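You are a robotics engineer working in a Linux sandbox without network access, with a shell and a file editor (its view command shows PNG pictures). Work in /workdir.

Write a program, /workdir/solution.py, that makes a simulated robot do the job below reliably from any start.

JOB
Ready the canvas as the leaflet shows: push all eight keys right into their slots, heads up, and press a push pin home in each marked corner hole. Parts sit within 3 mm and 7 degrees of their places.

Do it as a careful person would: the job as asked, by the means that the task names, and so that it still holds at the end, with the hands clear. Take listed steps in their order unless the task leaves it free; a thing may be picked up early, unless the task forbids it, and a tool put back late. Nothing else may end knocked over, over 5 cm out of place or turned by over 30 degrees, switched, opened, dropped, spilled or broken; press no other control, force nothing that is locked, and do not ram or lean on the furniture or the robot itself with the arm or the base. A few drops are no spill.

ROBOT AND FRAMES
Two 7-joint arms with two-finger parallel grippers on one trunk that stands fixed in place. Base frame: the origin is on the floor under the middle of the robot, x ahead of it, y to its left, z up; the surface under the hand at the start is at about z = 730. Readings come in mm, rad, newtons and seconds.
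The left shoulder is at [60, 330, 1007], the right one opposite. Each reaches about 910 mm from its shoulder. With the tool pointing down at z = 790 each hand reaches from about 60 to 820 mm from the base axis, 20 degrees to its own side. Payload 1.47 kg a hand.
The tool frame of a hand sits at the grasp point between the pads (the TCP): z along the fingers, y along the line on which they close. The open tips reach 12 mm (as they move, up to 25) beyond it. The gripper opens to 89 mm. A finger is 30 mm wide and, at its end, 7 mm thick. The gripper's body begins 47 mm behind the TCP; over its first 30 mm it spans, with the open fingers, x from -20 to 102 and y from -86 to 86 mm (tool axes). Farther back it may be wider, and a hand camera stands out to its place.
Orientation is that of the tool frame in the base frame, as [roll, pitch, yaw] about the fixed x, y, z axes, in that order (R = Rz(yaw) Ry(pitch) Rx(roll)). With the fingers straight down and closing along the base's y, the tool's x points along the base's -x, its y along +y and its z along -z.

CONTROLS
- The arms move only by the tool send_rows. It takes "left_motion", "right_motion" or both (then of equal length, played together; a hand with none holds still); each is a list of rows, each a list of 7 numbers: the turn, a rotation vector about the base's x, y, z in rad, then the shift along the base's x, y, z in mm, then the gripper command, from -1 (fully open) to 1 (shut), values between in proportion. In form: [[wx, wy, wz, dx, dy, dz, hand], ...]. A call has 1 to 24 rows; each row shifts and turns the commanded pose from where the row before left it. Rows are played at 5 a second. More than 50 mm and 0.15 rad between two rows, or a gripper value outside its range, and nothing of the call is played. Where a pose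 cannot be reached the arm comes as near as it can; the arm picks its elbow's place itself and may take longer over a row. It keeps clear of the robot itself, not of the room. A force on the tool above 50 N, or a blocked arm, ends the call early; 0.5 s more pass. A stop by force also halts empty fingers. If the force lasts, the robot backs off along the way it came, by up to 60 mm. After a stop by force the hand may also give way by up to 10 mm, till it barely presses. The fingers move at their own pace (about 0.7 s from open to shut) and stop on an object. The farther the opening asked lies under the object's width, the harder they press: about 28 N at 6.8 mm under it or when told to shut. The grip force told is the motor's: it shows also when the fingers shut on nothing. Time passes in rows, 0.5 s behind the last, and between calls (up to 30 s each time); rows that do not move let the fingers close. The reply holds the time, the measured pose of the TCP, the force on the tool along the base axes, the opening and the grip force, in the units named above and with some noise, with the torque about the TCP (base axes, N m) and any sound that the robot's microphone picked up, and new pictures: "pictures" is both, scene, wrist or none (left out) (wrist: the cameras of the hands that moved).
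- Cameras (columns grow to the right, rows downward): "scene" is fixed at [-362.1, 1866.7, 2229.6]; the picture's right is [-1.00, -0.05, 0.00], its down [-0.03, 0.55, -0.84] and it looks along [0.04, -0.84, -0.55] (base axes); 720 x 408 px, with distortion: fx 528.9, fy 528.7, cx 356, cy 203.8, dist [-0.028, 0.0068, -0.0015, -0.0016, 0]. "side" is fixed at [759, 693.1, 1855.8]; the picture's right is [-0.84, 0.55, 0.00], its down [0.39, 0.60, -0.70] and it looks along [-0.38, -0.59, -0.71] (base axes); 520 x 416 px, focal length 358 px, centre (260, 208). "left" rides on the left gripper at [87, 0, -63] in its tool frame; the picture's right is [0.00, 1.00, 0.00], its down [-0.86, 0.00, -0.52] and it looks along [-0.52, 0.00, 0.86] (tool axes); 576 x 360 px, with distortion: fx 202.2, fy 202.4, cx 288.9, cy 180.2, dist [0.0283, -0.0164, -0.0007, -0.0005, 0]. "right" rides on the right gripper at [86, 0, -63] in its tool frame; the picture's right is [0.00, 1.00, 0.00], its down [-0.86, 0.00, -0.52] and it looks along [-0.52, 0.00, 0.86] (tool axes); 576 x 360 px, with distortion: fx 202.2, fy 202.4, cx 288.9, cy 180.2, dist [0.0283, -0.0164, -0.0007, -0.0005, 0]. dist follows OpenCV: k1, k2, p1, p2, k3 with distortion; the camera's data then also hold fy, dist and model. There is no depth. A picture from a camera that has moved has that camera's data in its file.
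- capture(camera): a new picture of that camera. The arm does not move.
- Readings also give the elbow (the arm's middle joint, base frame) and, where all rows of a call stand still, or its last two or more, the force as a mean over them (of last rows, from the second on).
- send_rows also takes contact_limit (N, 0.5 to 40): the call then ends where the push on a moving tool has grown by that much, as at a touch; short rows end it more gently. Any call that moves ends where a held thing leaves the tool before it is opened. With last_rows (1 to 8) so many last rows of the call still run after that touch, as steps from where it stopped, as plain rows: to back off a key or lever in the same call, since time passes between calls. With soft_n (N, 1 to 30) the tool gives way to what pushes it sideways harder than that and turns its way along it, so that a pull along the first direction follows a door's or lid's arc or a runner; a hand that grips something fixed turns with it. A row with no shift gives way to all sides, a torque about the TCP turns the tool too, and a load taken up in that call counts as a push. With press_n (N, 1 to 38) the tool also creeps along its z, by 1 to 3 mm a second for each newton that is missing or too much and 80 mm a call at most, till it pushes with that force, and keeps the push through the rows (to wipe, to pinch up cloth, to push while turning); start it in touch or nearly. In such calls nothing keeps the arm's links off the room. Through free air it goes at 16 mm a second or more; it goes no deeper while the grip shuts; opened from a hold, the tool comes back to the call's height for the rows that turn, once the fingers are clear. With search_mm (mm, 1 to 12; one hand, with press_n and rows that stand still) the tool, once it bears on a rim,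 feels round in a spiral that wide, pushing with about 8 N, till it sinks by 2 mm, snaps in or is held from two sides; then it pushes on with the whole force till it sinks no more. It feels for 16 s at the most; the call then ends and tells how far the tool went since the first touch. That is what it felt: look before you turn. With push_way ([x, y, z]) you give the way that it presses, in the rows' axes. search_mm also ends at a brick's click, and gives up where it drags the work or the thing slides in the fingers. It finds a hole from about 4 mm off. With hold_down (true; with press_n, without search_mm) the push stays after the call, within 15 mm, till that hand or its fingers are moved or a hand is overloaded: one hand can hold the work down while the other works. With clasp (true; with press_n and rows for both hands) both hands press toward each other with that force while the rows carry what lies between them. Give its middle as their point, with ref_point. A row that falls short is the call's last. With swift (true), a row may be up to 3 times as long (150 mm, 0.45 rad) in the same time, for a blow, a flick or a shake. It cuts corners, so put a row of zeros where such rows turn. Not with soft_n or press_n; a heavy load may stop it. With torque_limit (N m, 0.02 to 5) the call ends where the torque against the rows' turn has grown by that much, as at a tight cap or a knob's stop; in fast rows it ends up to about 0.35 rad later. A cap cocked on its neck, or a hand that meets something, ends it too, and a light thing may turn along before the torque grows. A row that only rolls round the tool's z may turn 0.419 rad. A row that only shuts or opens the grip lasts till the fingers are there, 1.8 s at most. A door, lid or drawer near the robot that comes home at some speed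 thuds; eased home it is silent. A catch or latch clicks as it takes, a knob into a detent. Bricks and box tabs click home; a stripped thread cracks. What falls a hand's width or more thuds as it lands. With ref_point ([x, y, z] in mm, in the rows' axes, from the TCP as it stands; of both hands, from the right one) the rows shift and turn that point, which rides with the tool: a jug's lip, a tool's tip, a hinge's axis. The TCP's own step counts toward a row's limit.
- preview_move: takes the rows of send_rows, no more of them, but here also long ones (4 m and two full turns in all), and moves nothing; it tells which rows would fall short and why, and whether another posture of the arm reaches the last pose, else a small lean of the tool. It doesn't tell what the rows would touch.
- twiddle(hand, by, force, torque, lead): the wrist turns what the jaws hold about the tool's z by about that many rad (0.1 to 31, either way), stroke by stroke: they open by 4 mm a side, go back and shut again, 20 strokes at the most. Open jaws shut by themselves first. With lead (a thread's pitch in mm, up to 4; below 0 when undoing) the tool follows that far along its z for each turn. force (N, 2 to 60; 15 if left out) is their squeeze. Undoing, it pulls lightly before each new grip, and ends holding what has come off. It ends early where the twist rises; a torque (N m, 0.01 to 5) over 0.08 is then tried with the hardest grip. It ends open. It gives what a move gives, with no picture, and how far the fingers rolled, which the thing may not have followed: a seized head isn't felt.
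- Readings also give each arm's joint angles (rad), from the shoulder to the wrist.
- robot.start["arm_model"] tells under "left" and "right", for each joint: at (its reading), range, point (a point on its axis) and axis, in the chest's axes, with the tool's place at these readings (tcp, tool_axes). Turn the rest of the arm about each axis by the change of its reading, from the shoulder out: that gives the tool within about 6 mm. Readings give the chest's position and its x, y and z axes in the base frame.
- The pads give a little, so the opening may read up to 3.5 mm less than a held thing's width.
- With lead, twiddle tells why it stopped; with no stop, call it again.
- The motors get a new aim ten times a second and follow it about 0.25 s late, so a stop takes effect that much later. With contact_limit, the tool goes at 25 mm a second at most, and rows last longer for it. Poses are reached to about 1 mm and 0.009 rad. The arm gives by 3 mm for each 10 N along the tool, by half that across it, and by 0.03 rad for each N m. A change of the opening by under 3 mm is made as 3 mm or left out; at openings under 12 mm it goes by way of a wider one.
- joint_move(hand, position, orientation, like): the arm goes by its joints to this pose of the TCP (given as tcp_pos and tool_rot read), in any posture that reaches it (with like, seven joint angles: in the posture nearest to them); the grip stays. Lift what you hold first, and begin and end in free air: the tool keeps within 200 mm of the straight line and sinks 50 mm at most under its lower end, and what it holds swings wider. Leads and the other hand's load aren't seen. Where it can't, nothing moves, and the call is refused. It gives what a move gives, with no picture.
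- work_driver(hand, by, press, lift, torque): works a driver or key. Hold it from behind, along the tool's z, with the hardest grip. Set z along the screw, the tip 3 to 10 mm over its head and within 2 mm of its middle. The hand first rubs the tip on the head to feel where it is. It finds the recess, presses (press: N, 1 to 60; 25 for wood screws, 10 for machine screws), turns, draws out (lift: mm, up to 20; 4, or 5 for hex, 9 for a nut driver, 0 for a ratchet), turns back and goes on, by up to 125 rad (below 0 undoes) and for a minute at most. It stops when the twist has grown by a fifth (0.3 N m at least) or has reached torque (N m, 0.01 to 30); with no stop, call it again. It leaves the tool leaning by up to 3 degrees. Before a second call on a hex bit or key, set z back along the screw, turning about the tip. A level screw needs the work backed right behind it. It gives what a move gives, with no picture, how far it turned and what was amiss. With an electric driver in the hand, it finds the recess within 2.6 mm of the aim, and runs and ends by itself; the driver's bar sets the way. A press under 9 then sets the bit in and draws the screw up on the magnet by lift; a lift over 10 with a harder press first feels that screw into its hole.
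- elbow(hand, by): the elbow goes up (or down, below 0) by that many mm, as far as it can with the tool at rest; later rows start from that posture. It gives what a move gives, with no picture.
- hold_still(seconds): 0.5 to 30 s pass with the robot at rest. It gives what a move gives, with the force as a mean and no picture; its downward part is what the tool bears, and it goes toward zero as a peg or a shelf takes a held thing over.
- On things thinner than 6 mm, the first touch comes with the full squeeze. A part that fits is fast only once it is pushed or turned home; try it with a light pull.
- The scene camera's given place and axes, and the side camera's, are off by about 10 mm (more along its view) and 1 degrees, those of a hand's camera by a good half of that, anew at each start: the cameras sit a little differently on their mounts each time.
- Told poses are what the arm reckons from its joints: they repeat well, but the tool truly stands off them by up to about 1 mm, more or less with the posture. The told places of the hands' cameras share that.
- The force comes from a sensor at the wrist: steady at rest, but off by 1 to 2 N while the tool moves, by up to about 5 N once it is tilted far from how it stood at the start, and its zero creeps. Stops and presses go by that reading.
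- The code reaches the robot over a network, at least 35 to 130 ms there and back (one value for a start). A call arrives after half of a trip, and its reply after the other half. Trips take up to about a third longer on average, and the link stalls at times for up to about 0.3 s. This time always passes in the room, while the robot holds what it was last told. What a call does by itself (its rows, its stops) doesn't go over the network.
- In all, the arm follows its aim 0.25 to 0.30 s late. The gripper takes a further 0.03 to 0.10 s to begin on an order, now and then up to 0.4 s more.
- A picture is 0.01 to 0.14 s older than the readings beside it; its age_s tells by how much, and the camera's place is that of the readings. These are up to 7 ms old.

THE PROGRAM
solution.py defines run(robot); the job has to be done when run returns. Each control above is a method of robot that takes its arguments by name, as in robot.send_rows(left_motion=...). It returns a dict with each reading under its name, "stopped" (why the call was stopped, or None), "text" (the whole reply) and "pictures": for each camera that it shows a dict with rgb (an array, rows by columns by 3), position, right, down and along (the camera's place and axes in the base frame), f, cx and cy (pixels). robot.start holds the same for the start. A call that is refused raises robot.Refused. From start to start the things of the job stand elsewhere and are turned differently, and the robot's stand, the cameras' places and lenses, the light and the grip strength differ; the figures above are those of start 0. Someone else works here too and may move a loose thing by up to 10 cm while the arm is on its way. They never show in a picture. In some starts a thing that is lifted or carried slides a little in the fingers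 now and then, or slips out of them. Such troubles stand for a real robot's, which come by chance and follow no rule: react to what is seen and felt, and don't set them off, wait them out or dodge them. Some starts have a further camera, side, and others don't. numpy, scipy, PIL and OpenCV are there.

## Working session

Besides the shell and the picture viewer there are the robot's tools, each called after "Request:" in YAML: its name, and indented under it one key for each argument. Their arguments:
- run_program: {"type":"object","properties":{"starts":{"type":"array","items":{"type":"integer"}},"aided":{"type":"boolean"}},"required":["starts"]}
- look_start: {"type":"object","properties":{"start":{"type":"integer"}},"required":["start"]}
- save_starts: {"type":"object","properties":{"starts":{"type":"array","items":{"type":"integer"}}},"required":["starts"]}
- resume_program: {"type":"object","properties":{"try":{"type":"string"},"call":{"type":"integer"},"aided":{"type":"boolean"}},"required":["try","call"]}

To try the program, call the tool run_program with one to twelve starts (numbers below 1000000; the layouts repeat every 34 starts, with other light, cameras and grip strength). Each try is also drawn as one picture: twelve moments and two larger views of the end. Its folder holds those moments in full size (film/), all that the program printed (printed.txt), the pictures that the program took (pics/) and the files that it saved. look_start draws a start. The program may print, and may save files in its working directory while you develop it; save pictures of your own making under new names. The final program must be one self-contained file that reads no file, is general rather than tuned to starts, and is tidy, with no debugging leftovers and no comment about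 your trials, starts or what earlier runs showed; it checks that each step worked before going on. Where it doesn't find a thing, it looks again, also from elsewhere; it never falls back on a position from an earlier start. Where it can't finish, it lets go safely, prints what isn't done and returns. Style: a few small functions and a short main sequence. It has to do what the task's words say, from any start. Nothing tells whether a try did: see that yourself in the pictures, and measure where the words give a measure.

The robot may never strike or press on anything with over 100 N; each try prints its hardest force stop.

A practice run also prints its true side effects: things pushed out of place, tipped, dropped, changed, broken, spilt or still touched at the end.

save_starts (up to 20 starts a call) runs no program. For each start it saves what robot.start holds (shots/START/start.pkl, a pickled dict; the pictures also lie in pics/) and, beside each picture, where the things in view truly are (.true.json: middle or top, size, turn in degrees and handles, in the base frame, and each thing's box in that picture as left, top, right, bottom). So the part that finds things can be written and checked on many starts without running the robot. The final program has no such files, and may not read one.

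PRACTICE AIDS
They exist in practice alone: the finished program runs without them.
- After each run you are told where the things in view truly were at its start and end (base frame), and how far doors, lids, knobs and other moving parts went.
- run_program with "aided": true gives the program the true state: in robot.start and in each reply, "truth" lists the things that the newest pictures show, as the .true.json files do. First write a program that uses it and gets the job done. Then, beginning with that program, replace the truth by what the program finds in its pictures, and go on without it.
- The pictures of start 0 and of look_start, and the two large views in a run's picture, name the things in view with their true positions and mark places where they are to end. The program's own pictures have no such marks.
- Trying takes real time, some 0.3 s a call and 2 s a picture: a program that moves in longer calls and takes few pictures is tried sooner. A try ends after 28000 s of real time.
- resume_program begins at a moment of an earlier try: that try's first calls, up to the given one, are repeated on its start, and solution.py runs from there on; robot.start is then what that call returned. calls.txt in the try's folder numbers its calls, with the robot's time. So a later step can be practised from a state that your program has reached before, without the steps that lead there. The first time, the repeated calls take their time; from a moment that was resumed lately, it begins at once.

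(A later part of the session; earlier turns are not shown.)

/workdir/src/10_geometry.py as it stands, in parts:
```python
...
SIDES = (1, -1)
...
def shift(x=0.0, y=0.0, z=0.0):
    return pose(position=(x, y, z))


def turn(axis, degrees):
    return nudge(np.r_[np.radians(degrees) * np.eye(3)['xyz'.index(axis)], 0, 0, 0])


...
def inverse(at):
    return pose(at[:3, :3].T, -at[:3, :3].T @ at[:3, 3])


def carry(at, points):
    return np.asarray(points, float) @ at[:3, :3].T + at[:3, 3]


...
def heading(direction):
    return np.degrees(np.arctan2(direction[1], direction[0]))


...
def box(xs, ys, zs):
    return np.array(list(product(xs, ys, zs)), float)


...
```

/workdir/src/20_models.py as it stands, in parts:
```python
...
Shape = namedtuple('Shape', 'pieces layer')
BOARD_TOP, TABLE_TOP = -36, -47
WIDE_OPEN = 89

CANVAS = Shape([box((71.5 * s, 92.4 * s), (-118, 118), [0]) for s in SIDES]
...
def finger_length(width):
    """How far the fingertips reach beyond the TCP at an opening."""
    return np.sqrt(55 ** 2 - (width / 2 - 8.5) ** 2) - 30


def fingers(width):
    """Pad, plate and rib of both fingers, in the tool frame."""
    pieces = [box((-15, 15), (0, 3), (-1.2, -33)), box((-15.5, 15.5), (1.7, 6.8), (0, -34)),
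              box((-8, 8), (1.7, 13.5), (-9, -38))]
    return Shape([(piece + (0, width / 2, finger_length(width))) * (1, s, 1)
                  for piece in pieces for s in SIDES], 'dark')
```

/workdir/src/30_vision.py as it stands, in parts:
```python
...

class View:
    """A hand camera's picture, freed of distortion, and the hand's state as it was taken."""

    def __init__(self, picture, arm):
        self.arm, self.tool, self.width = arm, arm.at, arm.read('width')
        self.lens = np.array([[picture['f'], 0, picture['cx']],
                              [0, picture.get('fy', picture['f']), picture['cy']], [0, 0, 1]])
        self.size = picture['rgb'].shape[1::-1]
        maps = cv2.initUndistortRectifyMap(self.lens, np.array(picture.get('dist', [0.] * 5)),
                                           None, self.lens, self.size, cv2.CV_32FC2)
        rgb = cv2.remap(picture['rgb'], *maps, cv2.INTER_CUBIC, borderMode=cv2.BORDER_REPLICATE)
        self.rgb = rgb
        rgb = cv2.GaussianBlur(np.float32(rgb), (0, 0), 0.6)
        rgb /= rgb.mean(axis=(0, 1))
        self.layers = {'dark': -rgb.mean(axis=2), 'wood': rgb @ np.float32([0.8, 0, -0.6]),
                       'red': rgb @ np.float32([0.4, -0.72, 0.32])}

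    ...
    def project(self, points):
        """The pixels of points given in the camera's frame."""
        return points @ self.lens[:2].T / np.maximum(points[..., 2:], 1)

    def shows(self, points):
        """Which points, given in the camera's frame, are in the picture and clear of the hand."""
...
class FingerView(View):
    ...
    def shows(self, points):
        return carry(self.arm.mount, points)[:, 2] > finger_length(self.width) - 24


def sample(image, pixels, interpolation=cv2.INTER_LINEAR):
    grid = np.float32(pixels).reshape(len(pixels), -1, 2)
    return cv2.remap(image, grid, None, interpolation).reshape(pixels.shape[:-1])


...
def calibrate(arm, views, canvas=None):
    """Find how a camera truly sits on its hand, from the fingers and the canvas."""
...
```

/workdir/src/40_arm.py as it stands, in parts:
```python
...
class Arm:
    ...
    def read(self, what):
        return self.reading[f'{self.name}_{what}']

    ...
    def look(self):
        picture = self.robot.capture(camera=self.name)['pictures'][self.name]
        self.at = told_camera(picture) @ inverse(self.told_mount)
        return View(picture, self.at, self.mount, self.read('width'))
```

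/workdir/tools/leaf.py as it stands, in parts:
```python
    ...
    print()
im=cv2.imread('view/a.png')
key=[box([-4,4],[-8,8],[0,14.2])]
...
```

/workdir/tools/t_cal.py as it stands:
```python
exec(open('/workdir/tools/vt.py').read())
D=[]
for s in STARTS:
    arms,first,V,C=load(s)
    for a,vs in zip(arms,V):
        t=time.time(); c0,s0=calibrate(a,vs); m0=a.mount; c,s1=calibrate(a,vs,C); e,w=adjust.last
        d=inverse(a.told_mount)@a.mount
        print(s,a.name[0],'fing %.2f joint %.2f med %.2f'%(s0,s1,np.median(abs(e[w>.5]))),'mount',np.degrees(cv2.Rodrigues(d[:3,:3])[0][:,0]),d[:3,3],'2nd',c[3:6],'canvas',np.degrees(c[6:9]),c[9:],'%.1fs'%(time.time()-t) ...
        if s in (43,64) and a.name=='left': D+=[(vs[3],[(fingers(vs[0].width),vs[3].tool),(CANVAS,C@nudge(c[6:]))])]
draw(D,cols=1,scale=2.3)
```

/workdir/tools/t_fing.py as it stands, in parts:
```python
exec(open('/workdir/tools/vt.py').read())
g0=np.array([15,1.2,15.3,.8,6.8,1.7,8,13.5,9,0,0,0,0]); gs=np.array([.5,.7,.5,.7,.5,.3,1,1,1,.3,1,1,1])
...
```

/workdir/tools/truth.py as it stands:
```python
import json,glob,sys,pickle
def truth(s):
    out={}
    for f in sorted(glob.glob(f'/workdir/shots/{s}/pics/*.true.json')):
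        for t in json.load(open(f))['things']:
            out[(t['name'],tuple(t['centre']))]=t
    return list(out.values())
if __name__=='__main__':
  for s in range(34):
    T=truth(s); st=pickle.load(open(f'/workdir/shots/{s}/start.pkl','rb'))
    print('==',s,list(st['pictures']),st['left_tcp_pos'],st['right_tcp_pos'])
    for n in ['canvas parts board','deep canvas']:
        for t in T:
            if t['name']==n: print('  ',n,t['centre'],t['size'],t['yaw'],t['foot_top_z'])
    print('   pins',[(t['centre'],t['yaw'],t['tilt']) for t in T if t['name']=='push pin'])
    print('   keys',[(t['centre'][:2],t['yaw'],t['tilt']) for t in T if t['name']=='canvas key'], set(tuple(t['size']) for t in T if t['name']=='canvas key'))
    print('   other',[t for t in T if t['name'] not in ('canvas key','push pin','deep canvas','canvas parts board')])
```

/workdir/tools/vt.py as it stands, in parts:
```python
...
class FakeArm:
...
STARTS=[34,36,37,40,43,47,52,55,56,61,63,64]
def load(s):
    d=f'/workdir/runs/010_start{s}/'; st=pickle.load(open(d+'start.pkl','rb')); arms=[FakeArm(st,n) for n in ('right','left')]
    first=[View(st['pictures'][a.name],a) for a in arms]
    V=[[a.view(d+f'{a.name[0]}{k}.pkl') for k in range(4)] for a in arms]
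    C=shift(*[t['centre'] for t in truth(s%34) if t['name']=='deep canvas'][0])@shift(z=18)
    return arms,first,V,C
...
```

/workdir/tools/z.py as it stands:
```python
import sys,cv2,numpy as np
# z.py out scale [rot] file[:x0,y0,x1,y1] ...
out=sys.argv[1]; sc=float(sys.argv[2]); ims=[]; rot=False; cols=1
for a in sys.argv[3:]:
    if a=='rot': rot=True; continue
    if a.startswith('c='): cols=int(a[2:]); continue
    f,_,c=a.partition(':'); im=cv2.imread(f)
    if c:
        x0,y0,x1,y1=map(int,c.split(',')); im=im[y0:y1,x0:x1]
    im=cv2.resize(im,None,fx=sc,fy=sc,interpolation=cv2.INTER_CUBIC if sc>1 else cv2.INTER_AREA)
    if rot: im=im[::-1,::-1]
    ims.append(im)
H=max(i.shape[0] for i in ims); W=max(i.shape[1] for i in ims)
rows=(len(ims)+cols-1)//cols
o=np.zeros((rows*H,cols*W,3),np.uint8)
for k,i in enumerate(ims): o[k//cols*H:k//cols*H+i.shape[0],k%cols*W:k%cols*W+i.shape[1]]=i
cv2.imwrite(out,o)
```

View /workdir/view/b.png

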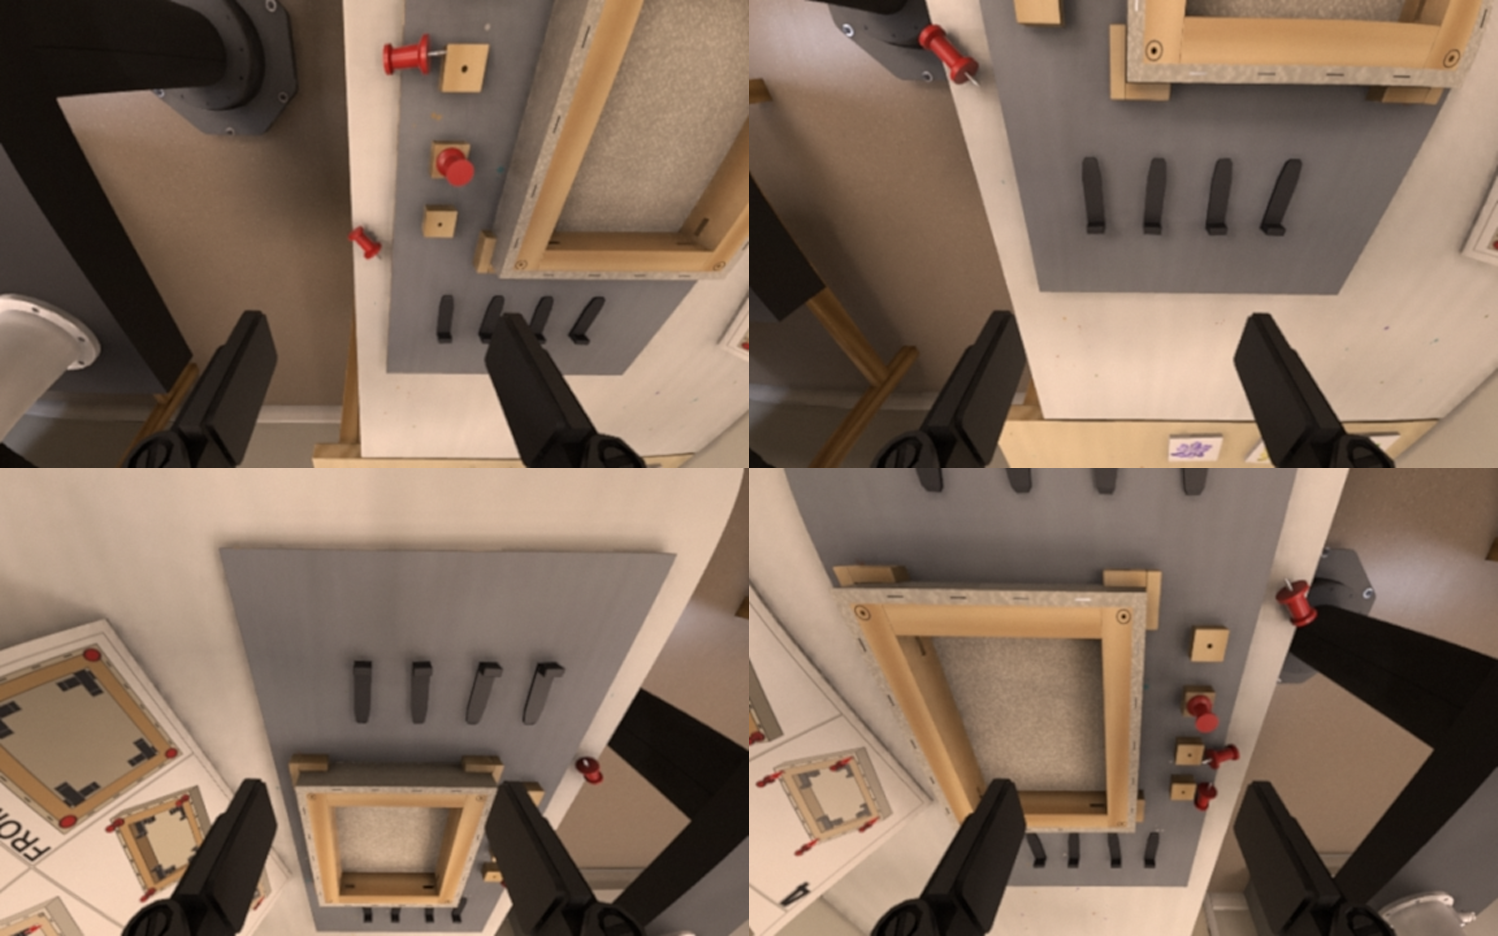

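View /workdir/start0/pics/000_side.png

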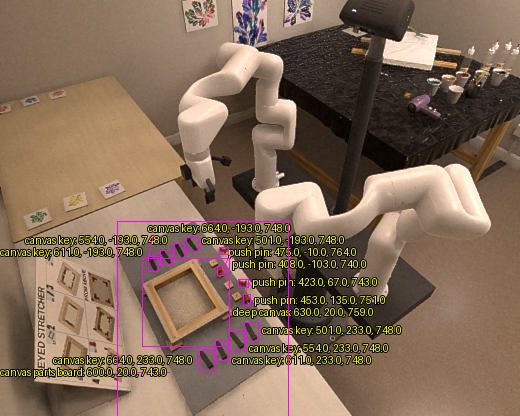

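```bash
cd /workdir && python3 - <<'E'
import re
s=open('src/20_models.py').read()
i=s.index('def fingers(width):')
s=s[:i]+'''def fingers(width):
    """Pad, plate and rib of both fingers, in the tool frame."""
    pieces = [box((-14.3, 13.3), (0, 3), (-1, -33)), box((-16.4, 15.4), (0.9, 7.3), (-1.5, -34)),
              box((-8.8, 7.8), (0.9, 13.9), (-11, -38))]
    return Shape([(piece + (0, width / 2, finger_length(width))) * (1, s, 1)
                  for piece in pieces for s in SIDES], 'dark')
'''
open('src/20_models.py','w').write(s)
s=open('src/40_arm.py').read()
s=s.replace("return View(picture, self.at, self.mount, self.read('width'))","return View(picture, self)")
open('src/40_arm.py','w').write(s)
E
python3 tools/t_cal.py; python3 tools/z.py view/b.png 0.4 c=8 $(for s in $(seq 0 33); do echo shots/$s/pics/000_left.png shots/$s/pics/000_right.png; done); ls shots/0 shots/0/pics
```

```text
34 r fing 1.00 joint 0.97 med 0.15 mount [0.28 0.47 0.09] [ -5.82   1.36 -10.42] 2nd [-0.85  0.38 -0.28] canvas [-0.06 -0.05  0.  ] [-0.02 -0.68 -0.04] 0.1s
34 l fing 1.00 joint 0.97 med 0.15 mount [0.02 0.06 0.09] [ 3.13  2.54 -1.17] 2nd [ 0.05 -0.06 -0.13] canvas [-0.05 -0.02  0.05] [0.16 0.28 0.18] 0.1s
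36 r fing 0.99 joint 0.96 med 0.16 mount [ 0.34 -0.93 -0.19] [-4.04  1.08  3.48] 2nd [ 1.7   0.46 -0.56] canvas [-0.    0.01 -0.08] [-0.33 -0.06 -0.32] 0.1s
36 l fing 1.00 joint 0.95 med 0.23 mount [-0.01  0.04 -0.3 ] [ 1.02 10.49  8.83] 2nd [-0.13 -0.12 -0.07] canvas [-0.04  0.04  0.05] [-0.38 -0.19  0.06] 0.1s
37 r fing 1.00 joint 0.94 med 0.15 mount [-0.11  0.01 -0.03] [-2.64 -1.15 -1.2 ] 2nd [-0.04 -0.16  0.08] canvas [ 0.02 -0.01  0.16] [-0.62  1.31 -1.14] 0.1s
37 l fing 0.97 joint 0.96 med 0.19 mount [-0.51  0.54  0.33] [-1.32  3.13 -9.61] 2nd [-0.69 -0.59  0.63] canvas [-0.06  0.09 -0.05] [-0.06  0.11 -0.59] 0.1s
40 r fing 1.00 joint 0.95 med 0.16 mount [-0.39 -0.24 -0.16] [10.17  3.59  5.23] 2nd [ 0.36 -0.53  0.41] canvas [ 0.05  0.01 -0.06] [ 0.39 -0.78  0.22] 0.1s
40 l fing 1.00 joint 0.96 med 0.18 mount [1.11 0.06 0.07] [-1.81 -3.03 -1.21] 2nd [-0.07  1.81 -0.92] canvas [0.03 0.03 0.02] [-0.76 -0.61 -0.16] 0.1s
43 r fing 0.99 joint 0.91 med 0.19 mount [ 0.03  0.16 -0.42] [-2.85 -6.13  0.93] 2nd [-0.67  0.39  0.38] canvas [ 0.01  0.01 -0.11] [ 0.51 -0.83 -0.43] 0.1s
43 l fing 0.99 joint 0.91 med 0.24 mount [ 0.13 -0.6  -0.09] [-3.63 -6.   10.1 ] 2nd [0.99 0.45 0.12] canvas [-0.06  0.06  0.12] [ 0.31 -0.23  0.27] 0.1s
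47 r fing 1.00 joint 0.94 med 0.16 mount [-0.11 -0.   -0.12] [-6.47  0.62 -4.64] 2nd [-0.07 -0.08  0.2 ] canvas [ 0.07 -0.07 -0.  ] [-0.76  0.78  0.29] 0.1s
47 l fing 1.00 joint 0.94 med 0.26 mount [-0.25  0.07 -0.36] [-6.06 -0.81  1.76] 2nd [-0.31 -0.57 -0.07] canvas [-0.02 -0.03 -0.05] [0.79 0.66 0.22] 0.1s
52 r fing 0.99 joint 0.94 med 0.17 mount [-0.19 -0.11  0.27] [-5.37 -8.16  8.77] 2nd [ 0.52 -0.29  0.24] canvas [-0.01 -0.05 -0.1 ] [ 0.6  -0.54 -0.28] 0.1s
52 l fing 1.00 joint 0.91 med 0.16 mount [-0.4  -0.1  -0.47] [-3.29  4.89  6.01] 2nd [-0.11 -0.51  0.32] canvas [-0.04  0.05  0.  ] [ 0.25  0.69 -0.5 ] 0.1s
55 r fing 1.00 joint 0.94 med 0.17 mount [0.78 0.12 0.33] [-3.38  6.18  7.23] 2nd [-0.04  1.11 -0.56] canvas [ 0.06 -0.03 -0.05] [ 0.2  -0.37 -0.11] 0.1s
55 l fing 0.97 joint 0.94 med 0.19 mount [ 0.09  0.33 -0.18] [ -8.97  -0.4  -15.74] 2nd [-0.78 -0.08 -0.39] canvas [-0.03 -0.    0.06] [0.35 0.18 1.23] 0.1s
56 r fing 1.00 joint 0.95 med 0.19 mount [-0.18 -0.29  0.42] [ 2.45 -2.21  2.89] 2nd [ 0.89 -0.29  0.11] canvas [ 0.14 -0.02  0.04] [0.61 0.97 1.47] 0.1s
56 l fing 1.00 joint 0.96 med 0.16 mount [-0.13 -0.61  0.22] [-1.57 -0.77 -5.31] 2nd [ 1.48 -0.39 -0.14] canvas [-0.06 -0.07  0.08] [0.39 0.12 0.74] 0.1s
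61 r fing 0.99 joint 0.96 med 0.17 mount [-0.1  -0.02 -0.49] [ 0.31  0.37 11.95] 2nd [-0.31 -0.08  0.12] canvas [ 0.04  0.04 -0.1 ] [ 0.49 -0.31  0.11] 0.1s
61 l fing 0.99 joint 0.97 med 0.15 mount [-0.33  0.29 -0.17] [4.91 1.   4.29] 2nd [-0.67 -0.5   0.24] canvas [0.02 0.04 0.12] [-0.14  0.47 -0.24] 0.1s
63 r fing 0.98 joint 0.93 med 0.15 mount [0.08 1.21 0.23] [5.01 0.86 1.96] 2nd [-2.19  0.21 -0.27] canvas [0.01 0.02 0.03] [ 0.    0.11 -0.22] 0.1s
63 l fing 1.00 joint 0.94 med 0.18 mount [ 0.21  0.41 -0.32] [ 3.01 -0.82  3.03] 2nd [-1.    0.27 -0.24] canvas [-0.03  0.02  0.08] [0.75 0.54 1.13] 0.1s
64 r fing 1.00 joint 0.96 med 0.17 mount [-0.13 -0.29  0.1 ] [-2.04  4.54 -0.14] 2nd [ 0.65 -0.32 -0.06] canvas [-0.01 -0.02 -0.07] [ 0.27 -0.15 -0.49] 0.1s
64 l fing 1.00 joint 0.96 med 0.20 mount [-0.08  0.43 -0.49] [ 3.57  5.45 -1.31] 2nd [-1.14 -0.23 -0.15] canvas [-0.02  0.08  0.05] [-0.37  0.85 -0.19] 0.1s
shots/0:
pics
start.pkl

shots/0/pics:
000_left.json
000_left.png
000_left.true.json
000_right.json
000_right.png
000_right.true.json
000_scene.json
000_scene.png
000_scene.true.json
000_side.json
000_side.png
000_side.true.json
```

View /workdir/view/b.png

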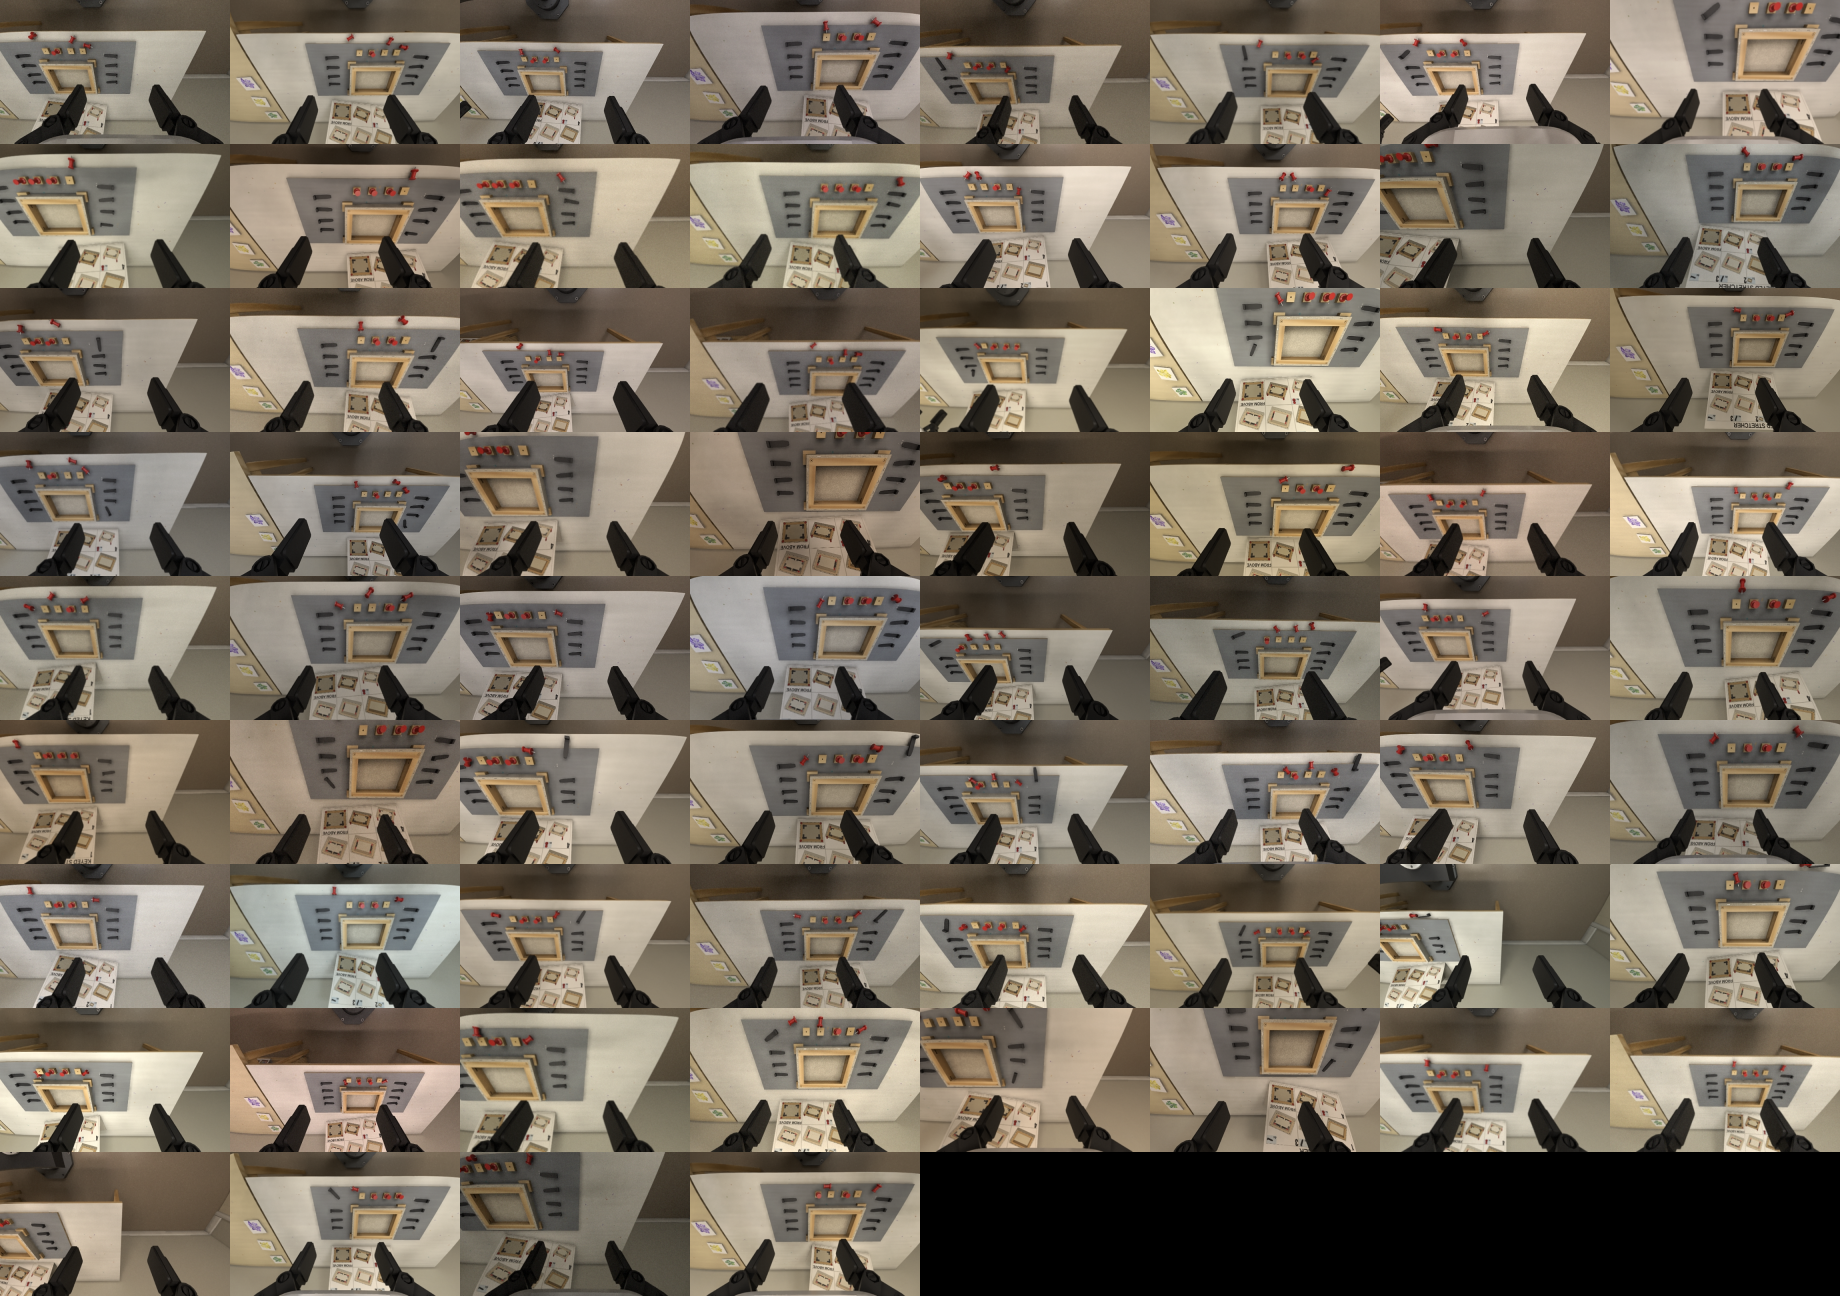

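```bash
cd /workdir && cat > tools/t_mask.py <<'E'
exec(open('/workdir/tools/vt.py').read())
ims=[]
for s,h,k in ((43,0,0),(43,0,2),(55,1,1),(61,1,3),(47,1,0)):
    arms,first,V,C=load(s); v=V[h][k]
    L=np.log(cv2.GaussianBlur(np.float32(v.rgb),(0,0),.7)+15)
    lum=L.mean(2)
    P=carry(inverse(v.camera)@C,box(np.arange(-190,130,10),np.r_[-320:-140:10,140:320:10],[-36])); ok=v.shows(P); level=np.median(sample(lum,v.project(P))[ok])
    key=cv2.morphologyEx(np.minimum(lum,level+.1),cv2.MORPH_BLACKHAT,np.ones((31,31)))
    red=L@np.float32([1,-1.8,.8]); red-=np.median(red)
    wood=L@np.float32([1,0,-1]); wood-=np.median(sample(wood,v.project(P))[ok])
    g=lambda x: np.repeat(np.uint8(np.clip(x,0,1)*255)[...,None],3,2)
    ims.append(np.hstack([v.rgb[...,::-1],g(key/.6),g(red/.8),g(wood/.8)]))
cv2.imwrite('view/a.png',cv2.resize(np.vstack(ims),None,fx=.75,fy=.75,interpolation=cv2.INTER_AREA))
E
python3 tools/t_mask.py
```

```text
(no output)
```

View /workdir/view/a.png

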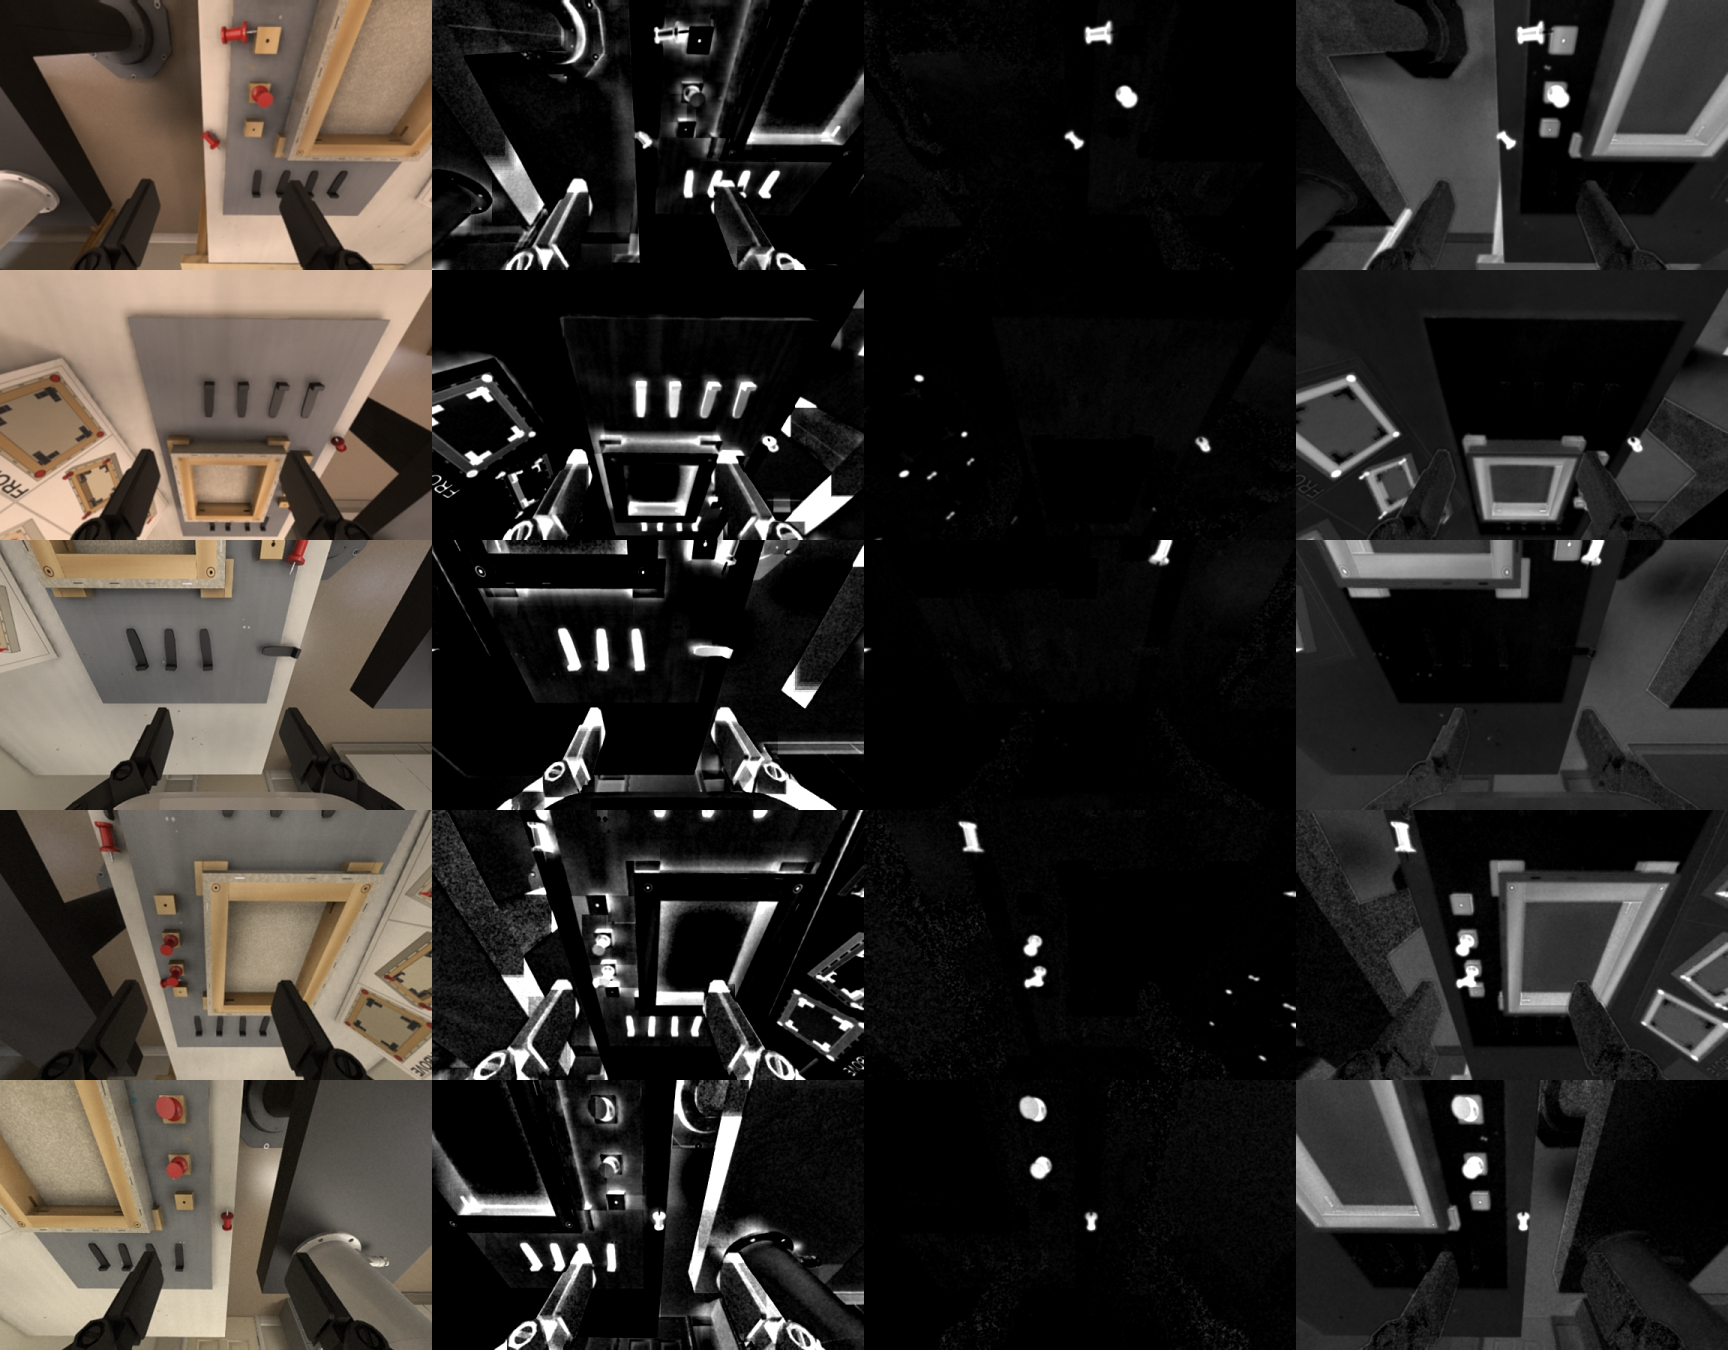

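```bash
cd /workdir && python3 - <<'E'
s=open('src/30_vision.py').read()
s=s.replace("""        rgb = cv2.GaussianBlur(np.float32(rgb), (0, 0), 0.6)
        rgb /= rgb.mean(axis=(0, 1))
""","""        rgb = cv2.GaussianBlur(np.float32(rgb), (0, 0), 0.6)
        self.masks = colour_masks(rgb)
        rgb /= rgb.mean(axis=(0, 1))
""")
s=s.replace("""class View:
""",'''def colour_masks(rgb):
    """From 0 to 1, how much each pixel looks like wood, a red pin or a dark key."""
    logs = np.log(rgb + 15)
    logs -= np.median(logs[::4, ::4], axis=(0, 1))
    red = np.clip(logs @ np.float32([1, -1.8, 0.8]) / 0.3 - 0.5, 0, 1)
    wood = np.clip(logs @ np.float32([1, 0, -1]) / 0.25 - 0.3, 0, 1)
    dark = cv2.morphologyEx(logs.max(axis=2), cv2.MORPH_BLACKHAT, np.ones((31, 31)))
    return {'wood': wood - red * wood, 'red': red,
            'dark': np.clip(dark / 0.3 - 0.3, 0, 1) * (1 - wood)}


class View:
''')
open('src/30_vision.py','w').write(s)
s=open('src/20_models.py').read()
s=s.replace("BOARD_TOP, TABLE_TOP = -36, -47\n","BOARD_TOP, TABLE_TOP = -36, -47\nTABLE_HEIGHT = 730\n")
open('src/20_models.py','w').write(s)
E
cat > src/35_search.py <<'E'


# ---------------------------------------------------------------- searching

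def evidence(views, layer, points):
    """The mean of a colour mask at some points, over the views that show them."""
    total, count = 0, 0.3
    for view in views:
        local = carry(inverse(view.camera), points)
        shown = view.shows(local)
        total, count = total + shown * sample(view.masks[layer], view.project(local)), count + shown
    return np.float32(total / count)


def find_canvas(views):
    """The stretcher's rough pose, as the best match of a wooden frame; None if there is none."""
    plan = np.mgrid[200:1000:3, -500:500:3, :1].T[0] + (0, 0, TABLE_HEIGHT - TABLE_TOP)
    wood = evidence(views, 'wood', plan)
    best, found = 0.4, None
    for yaw in range(-90, 90, 4):
        x, y, _ = abs(carry(turn('z', -yaw), np.mgrid[-150:151:3, -150:151:3, :1].T[0])).T
        frame = ((x < 92) & (y < 118) & ((x > 69) | (y > 95))).T
        _, score, _, (column, row) = cv2.minMaxLoc(
            cv2.matchTemplate(wood, np.float32(frame), cv2.TM_CCOEFF_NORMED))
        if score > best:
            best, found = score, shift(*plan[row + 50, column + 50]) @ turn('z', yaw)
    find_canvas.best = best
    return found
E
cat > tools/t_can.py <<'E'
exec(open('/workdir/tools/vt.py').read())
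for s in range(34):
    st=pickle.load(open(f'shots/{s}/start.pkl','rb')); arms=[FakeArm(st,n) for n in ('right','left')]
    V=[View(st['pictures'][a.name],a) for a in arms]; C=shift(*[t['centre'] for t in truth(s%34) if t['name']=='deep canvas'][0])@shift(z=18)
    t=time.time(); F=find_canvas(V); print(s,'%.2f'%find_canvas.best,None if F is None else ((F-C)[:3,3],round(heading(F[:3,0]))),end=' | ' if s%3<2 else '\n')
print(time.time()-t)
for s in STARTS:
    arms,first,V,C=load(s)
    for a,vs in zip(arms,V): calibrate(a,vs)
    F=find_canvas(V[0]+V[1]); print(s,'%.2f'%find_canvas.best,(F-C)[:3,3],round(heading(F[:3,0])),end=' | ')
E
python3 tools/t_can.py
```

```text
0 0.66 (array([-7.,  8.,  0.]), 2) | 1 1.00 (array([ -74., -302.,    0.]), -82) | 2 0.65 (array([ 2., 10.,  0.]), -2)
3 0.67 (array([-7.,  3.,  0.]), 2) | 4 1.00 (array([ 229., -293.,    0.]), 46) | 5 1.00 (array([ 43., 308.,   0.]), -82)
6 1.00 (array([ -75., -408.,    0.]), -90) | 7 1.00 (array([137., 328.,   0.]), -78) | 8 1.00 (array([ -31., -392.,    0.]), -90)
9 0.67 (array([0., 0., 0.]), -2) | 10 1.00 (array([  22., -392.,    0.]), 38) | 11 1.00 (array([ -35., -378.,    0.]), -90)
12 0.73 (array([-4.,  1.,  0.]), -2) | 13 0.74 (array([-4., -2.,  0.]), -2) | 14 0.56 (array([-1., -6.,  0.]), 2)
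15 1.00 (array([ 84., 299.,   0.]), 70) | 16 1.00 (array([255., 223.,   0.]), -90) | 17 0.69 (array([0., 1., 0.]), -2)
18 0.63 (array([  6., -11.,   0.]), -2) | 19 0.67 (array([-9., -1.,  0.]), 2) | 20 0.78 (array([ 2., -1.,  0.]), 2)
21 1.00 (array([  94., -401.,    0.]), -90) | 22 1.00 (array([ 26., 329.,   0.]), -82) | 23 0.70 (array([ -9., -13.,   0.]), -2)
24 1.00 (array([-78., 314.,   0.]), -90) | 25 0.71 (array([-1., -5.,  0.]), -2) | 26 0.70 (array([2., 2., 0.]), 2)
27 0.63 (array([-6., -6.,  0.]), -2) | 28 1.00 (array([-45., 302.,   0.]), -90) | 29 0.73 (array([ -3., -15.,   0.]), -2)
30 0.77 (array([-4., -1.,  0.]), -2) | 31 1.00 (array([-27., 381.,   0.]), -90) | 32 1.00 (array([   0., -408.,    0.]), -90)
33 1.00 (array([ -84., -405.,    0.]), -90) | 0.0764167308807373
34 0.79 [-1. -1.  0.] -2 | 36 0.78 [-4.  1.  0.] -2 | 37 0.76 [-1.  0.  0.] -2 | 40 0.77 [ 0. -3.  0.] 2 | 43 0.78 [0. 0. 0.] -2 | 47 0.78 [-1.  1.  0.] -2 | 52 0.74 [0. 1. 0.] -2 | 55 0.80 [-2.  1.  0.] -2 | 56 0.78 [-1.  2.  0.] 2 | 61 0.77 [0. 0. 0.] -2 | 63 0.79 [0. 0. 0.] -2 | 64 0.76 [-1. -1.  0.] -2 | 
```

```bash
cd /workdir && python3 - <<'E'
s=open('src/35_search.py').read()
s=s.replace("range(-90, 90, 4)","range(-90, 90, 5)").replace("""        frame = ((x < 92) & (y < 118) & ((x > 69) | (y > 95))).T
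        _, score, _, (column, row) = cv2.minMaxLoc(
            cv2.matchTemplate(wood, np.float32(frame), cv2.TM_CCOEFF_NORMED))
""","""        frame = ((x < 92) & (y < 118) & ((x > 69) | (y > 95))).T
        template = np.float32(frame / frame.sum() - ~frame / (~frame).sum())
        _, score, _, (column, row) = cv2.minMaxLoc(cv2.matchTemplate(wood, template, cv2.TM_CCORR))
""").replace("best, found = 0.4, None","best, found = 0.1, None")
open('src/35_search.py','w').write(s)
E
python3 tools/t_can.py
```

```text
0 0.50 (array([-10.,   8.,   0.]), 0) | 1 0.49 (array([-5., -5.,  0.]), 0) | 2 0.49 (array([2., 7., 0.]), 0)
3 0.47 (array([-4.,  3.,  0.]), 0) | 4 0.64 (array([ 4., -5.,  0.]), 0) | 5 0.49 (array([-2., -4.,  0.]), 0)
6 0.59 (array([ 0., -6.,  0.]), 0) | 7 0.58 (array([ 2., -5.,  0.]), 0) | 8 0.56 (array([-1., -2.,  0.]), 0)
9 0.51 (array([0., 0., 0.]), 0) | 10 0.60 (array([-2., -2.,  0.]), 0) | 11 0.52 (array([-8., -3.,  0.]), 0)
12 0.61 (array([-1.,  4.,  0.]), 0) | 13 0.59 (array([-4., -2.,  0.]), 0) | 14 0.43 (array([-1., -3.,  0.]), 0)
15 0.54 (array([0., 2., 0.]), 0) | 16 0.54 (array([-3.,  4.,  0.]), 0) | 17 0.51 (array([0., 1., 0.]), 0)
18 0.46 (array([  6., -11.,   0.]), 0) | 19 0.48 (array([-9., -1.,  0.]), 0) | 20 0.64 (array([ 2., -1.,  0.]), 0)
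21 0.57 (array([-8., -2.,  0.]), 0) | 22 0.54 (array([-4., -4.,  0.]), 0) | 23 0.52 (array([ -9., -13.,   0.]), 0)
24 0.59 (array([-6., -4.,  0.]), 0) | 25 0.60 (array([-1., -5.,  0.]), 0) | 26 0.55 (array([2., 2., 0.]), 0)
27 0.47 (array([-6., -6.,  0.]), 0) | 28 0.53 (array([ 9., -4.,  0.]), 0) | 29 0.59 (array([ -3., -15.,   0.]), 0)
30 0.53 (array([-4., -1.,  0.]), 0) | 31 0.62 (array([-6.,  0.,  0.]), 0) | 32 0.50 (array([ 0., -3.,  0.]), 0)
33 0.43 (array([-6.,  6.,  0.]), 0) | 0.050438642501831055
34 0.71 [-1. -1.  0.] 0 | 36 0.69 [-1.  1.  0.] 0 | 37 0.65 [-1.  0.  0.] 0 | 40 0.70 [ 0. -3.  0.] 0 | 43 0.69 [0. 0. 0.] 0 | 47 0.70 [-1.  1.  0.] 0 | 52 0.62 [0. 1. 0.] 0 | 55 0.72 [-2.  1.  0.] 0 | 56 0.69 [-1.  2.  0.] 0 | 61 0.68 [0. 0. 0.] 0 | 63 0.68 [0. 0. 0.] 0 | 64 0.67 [-1. -1.  0.] 0 | 
```

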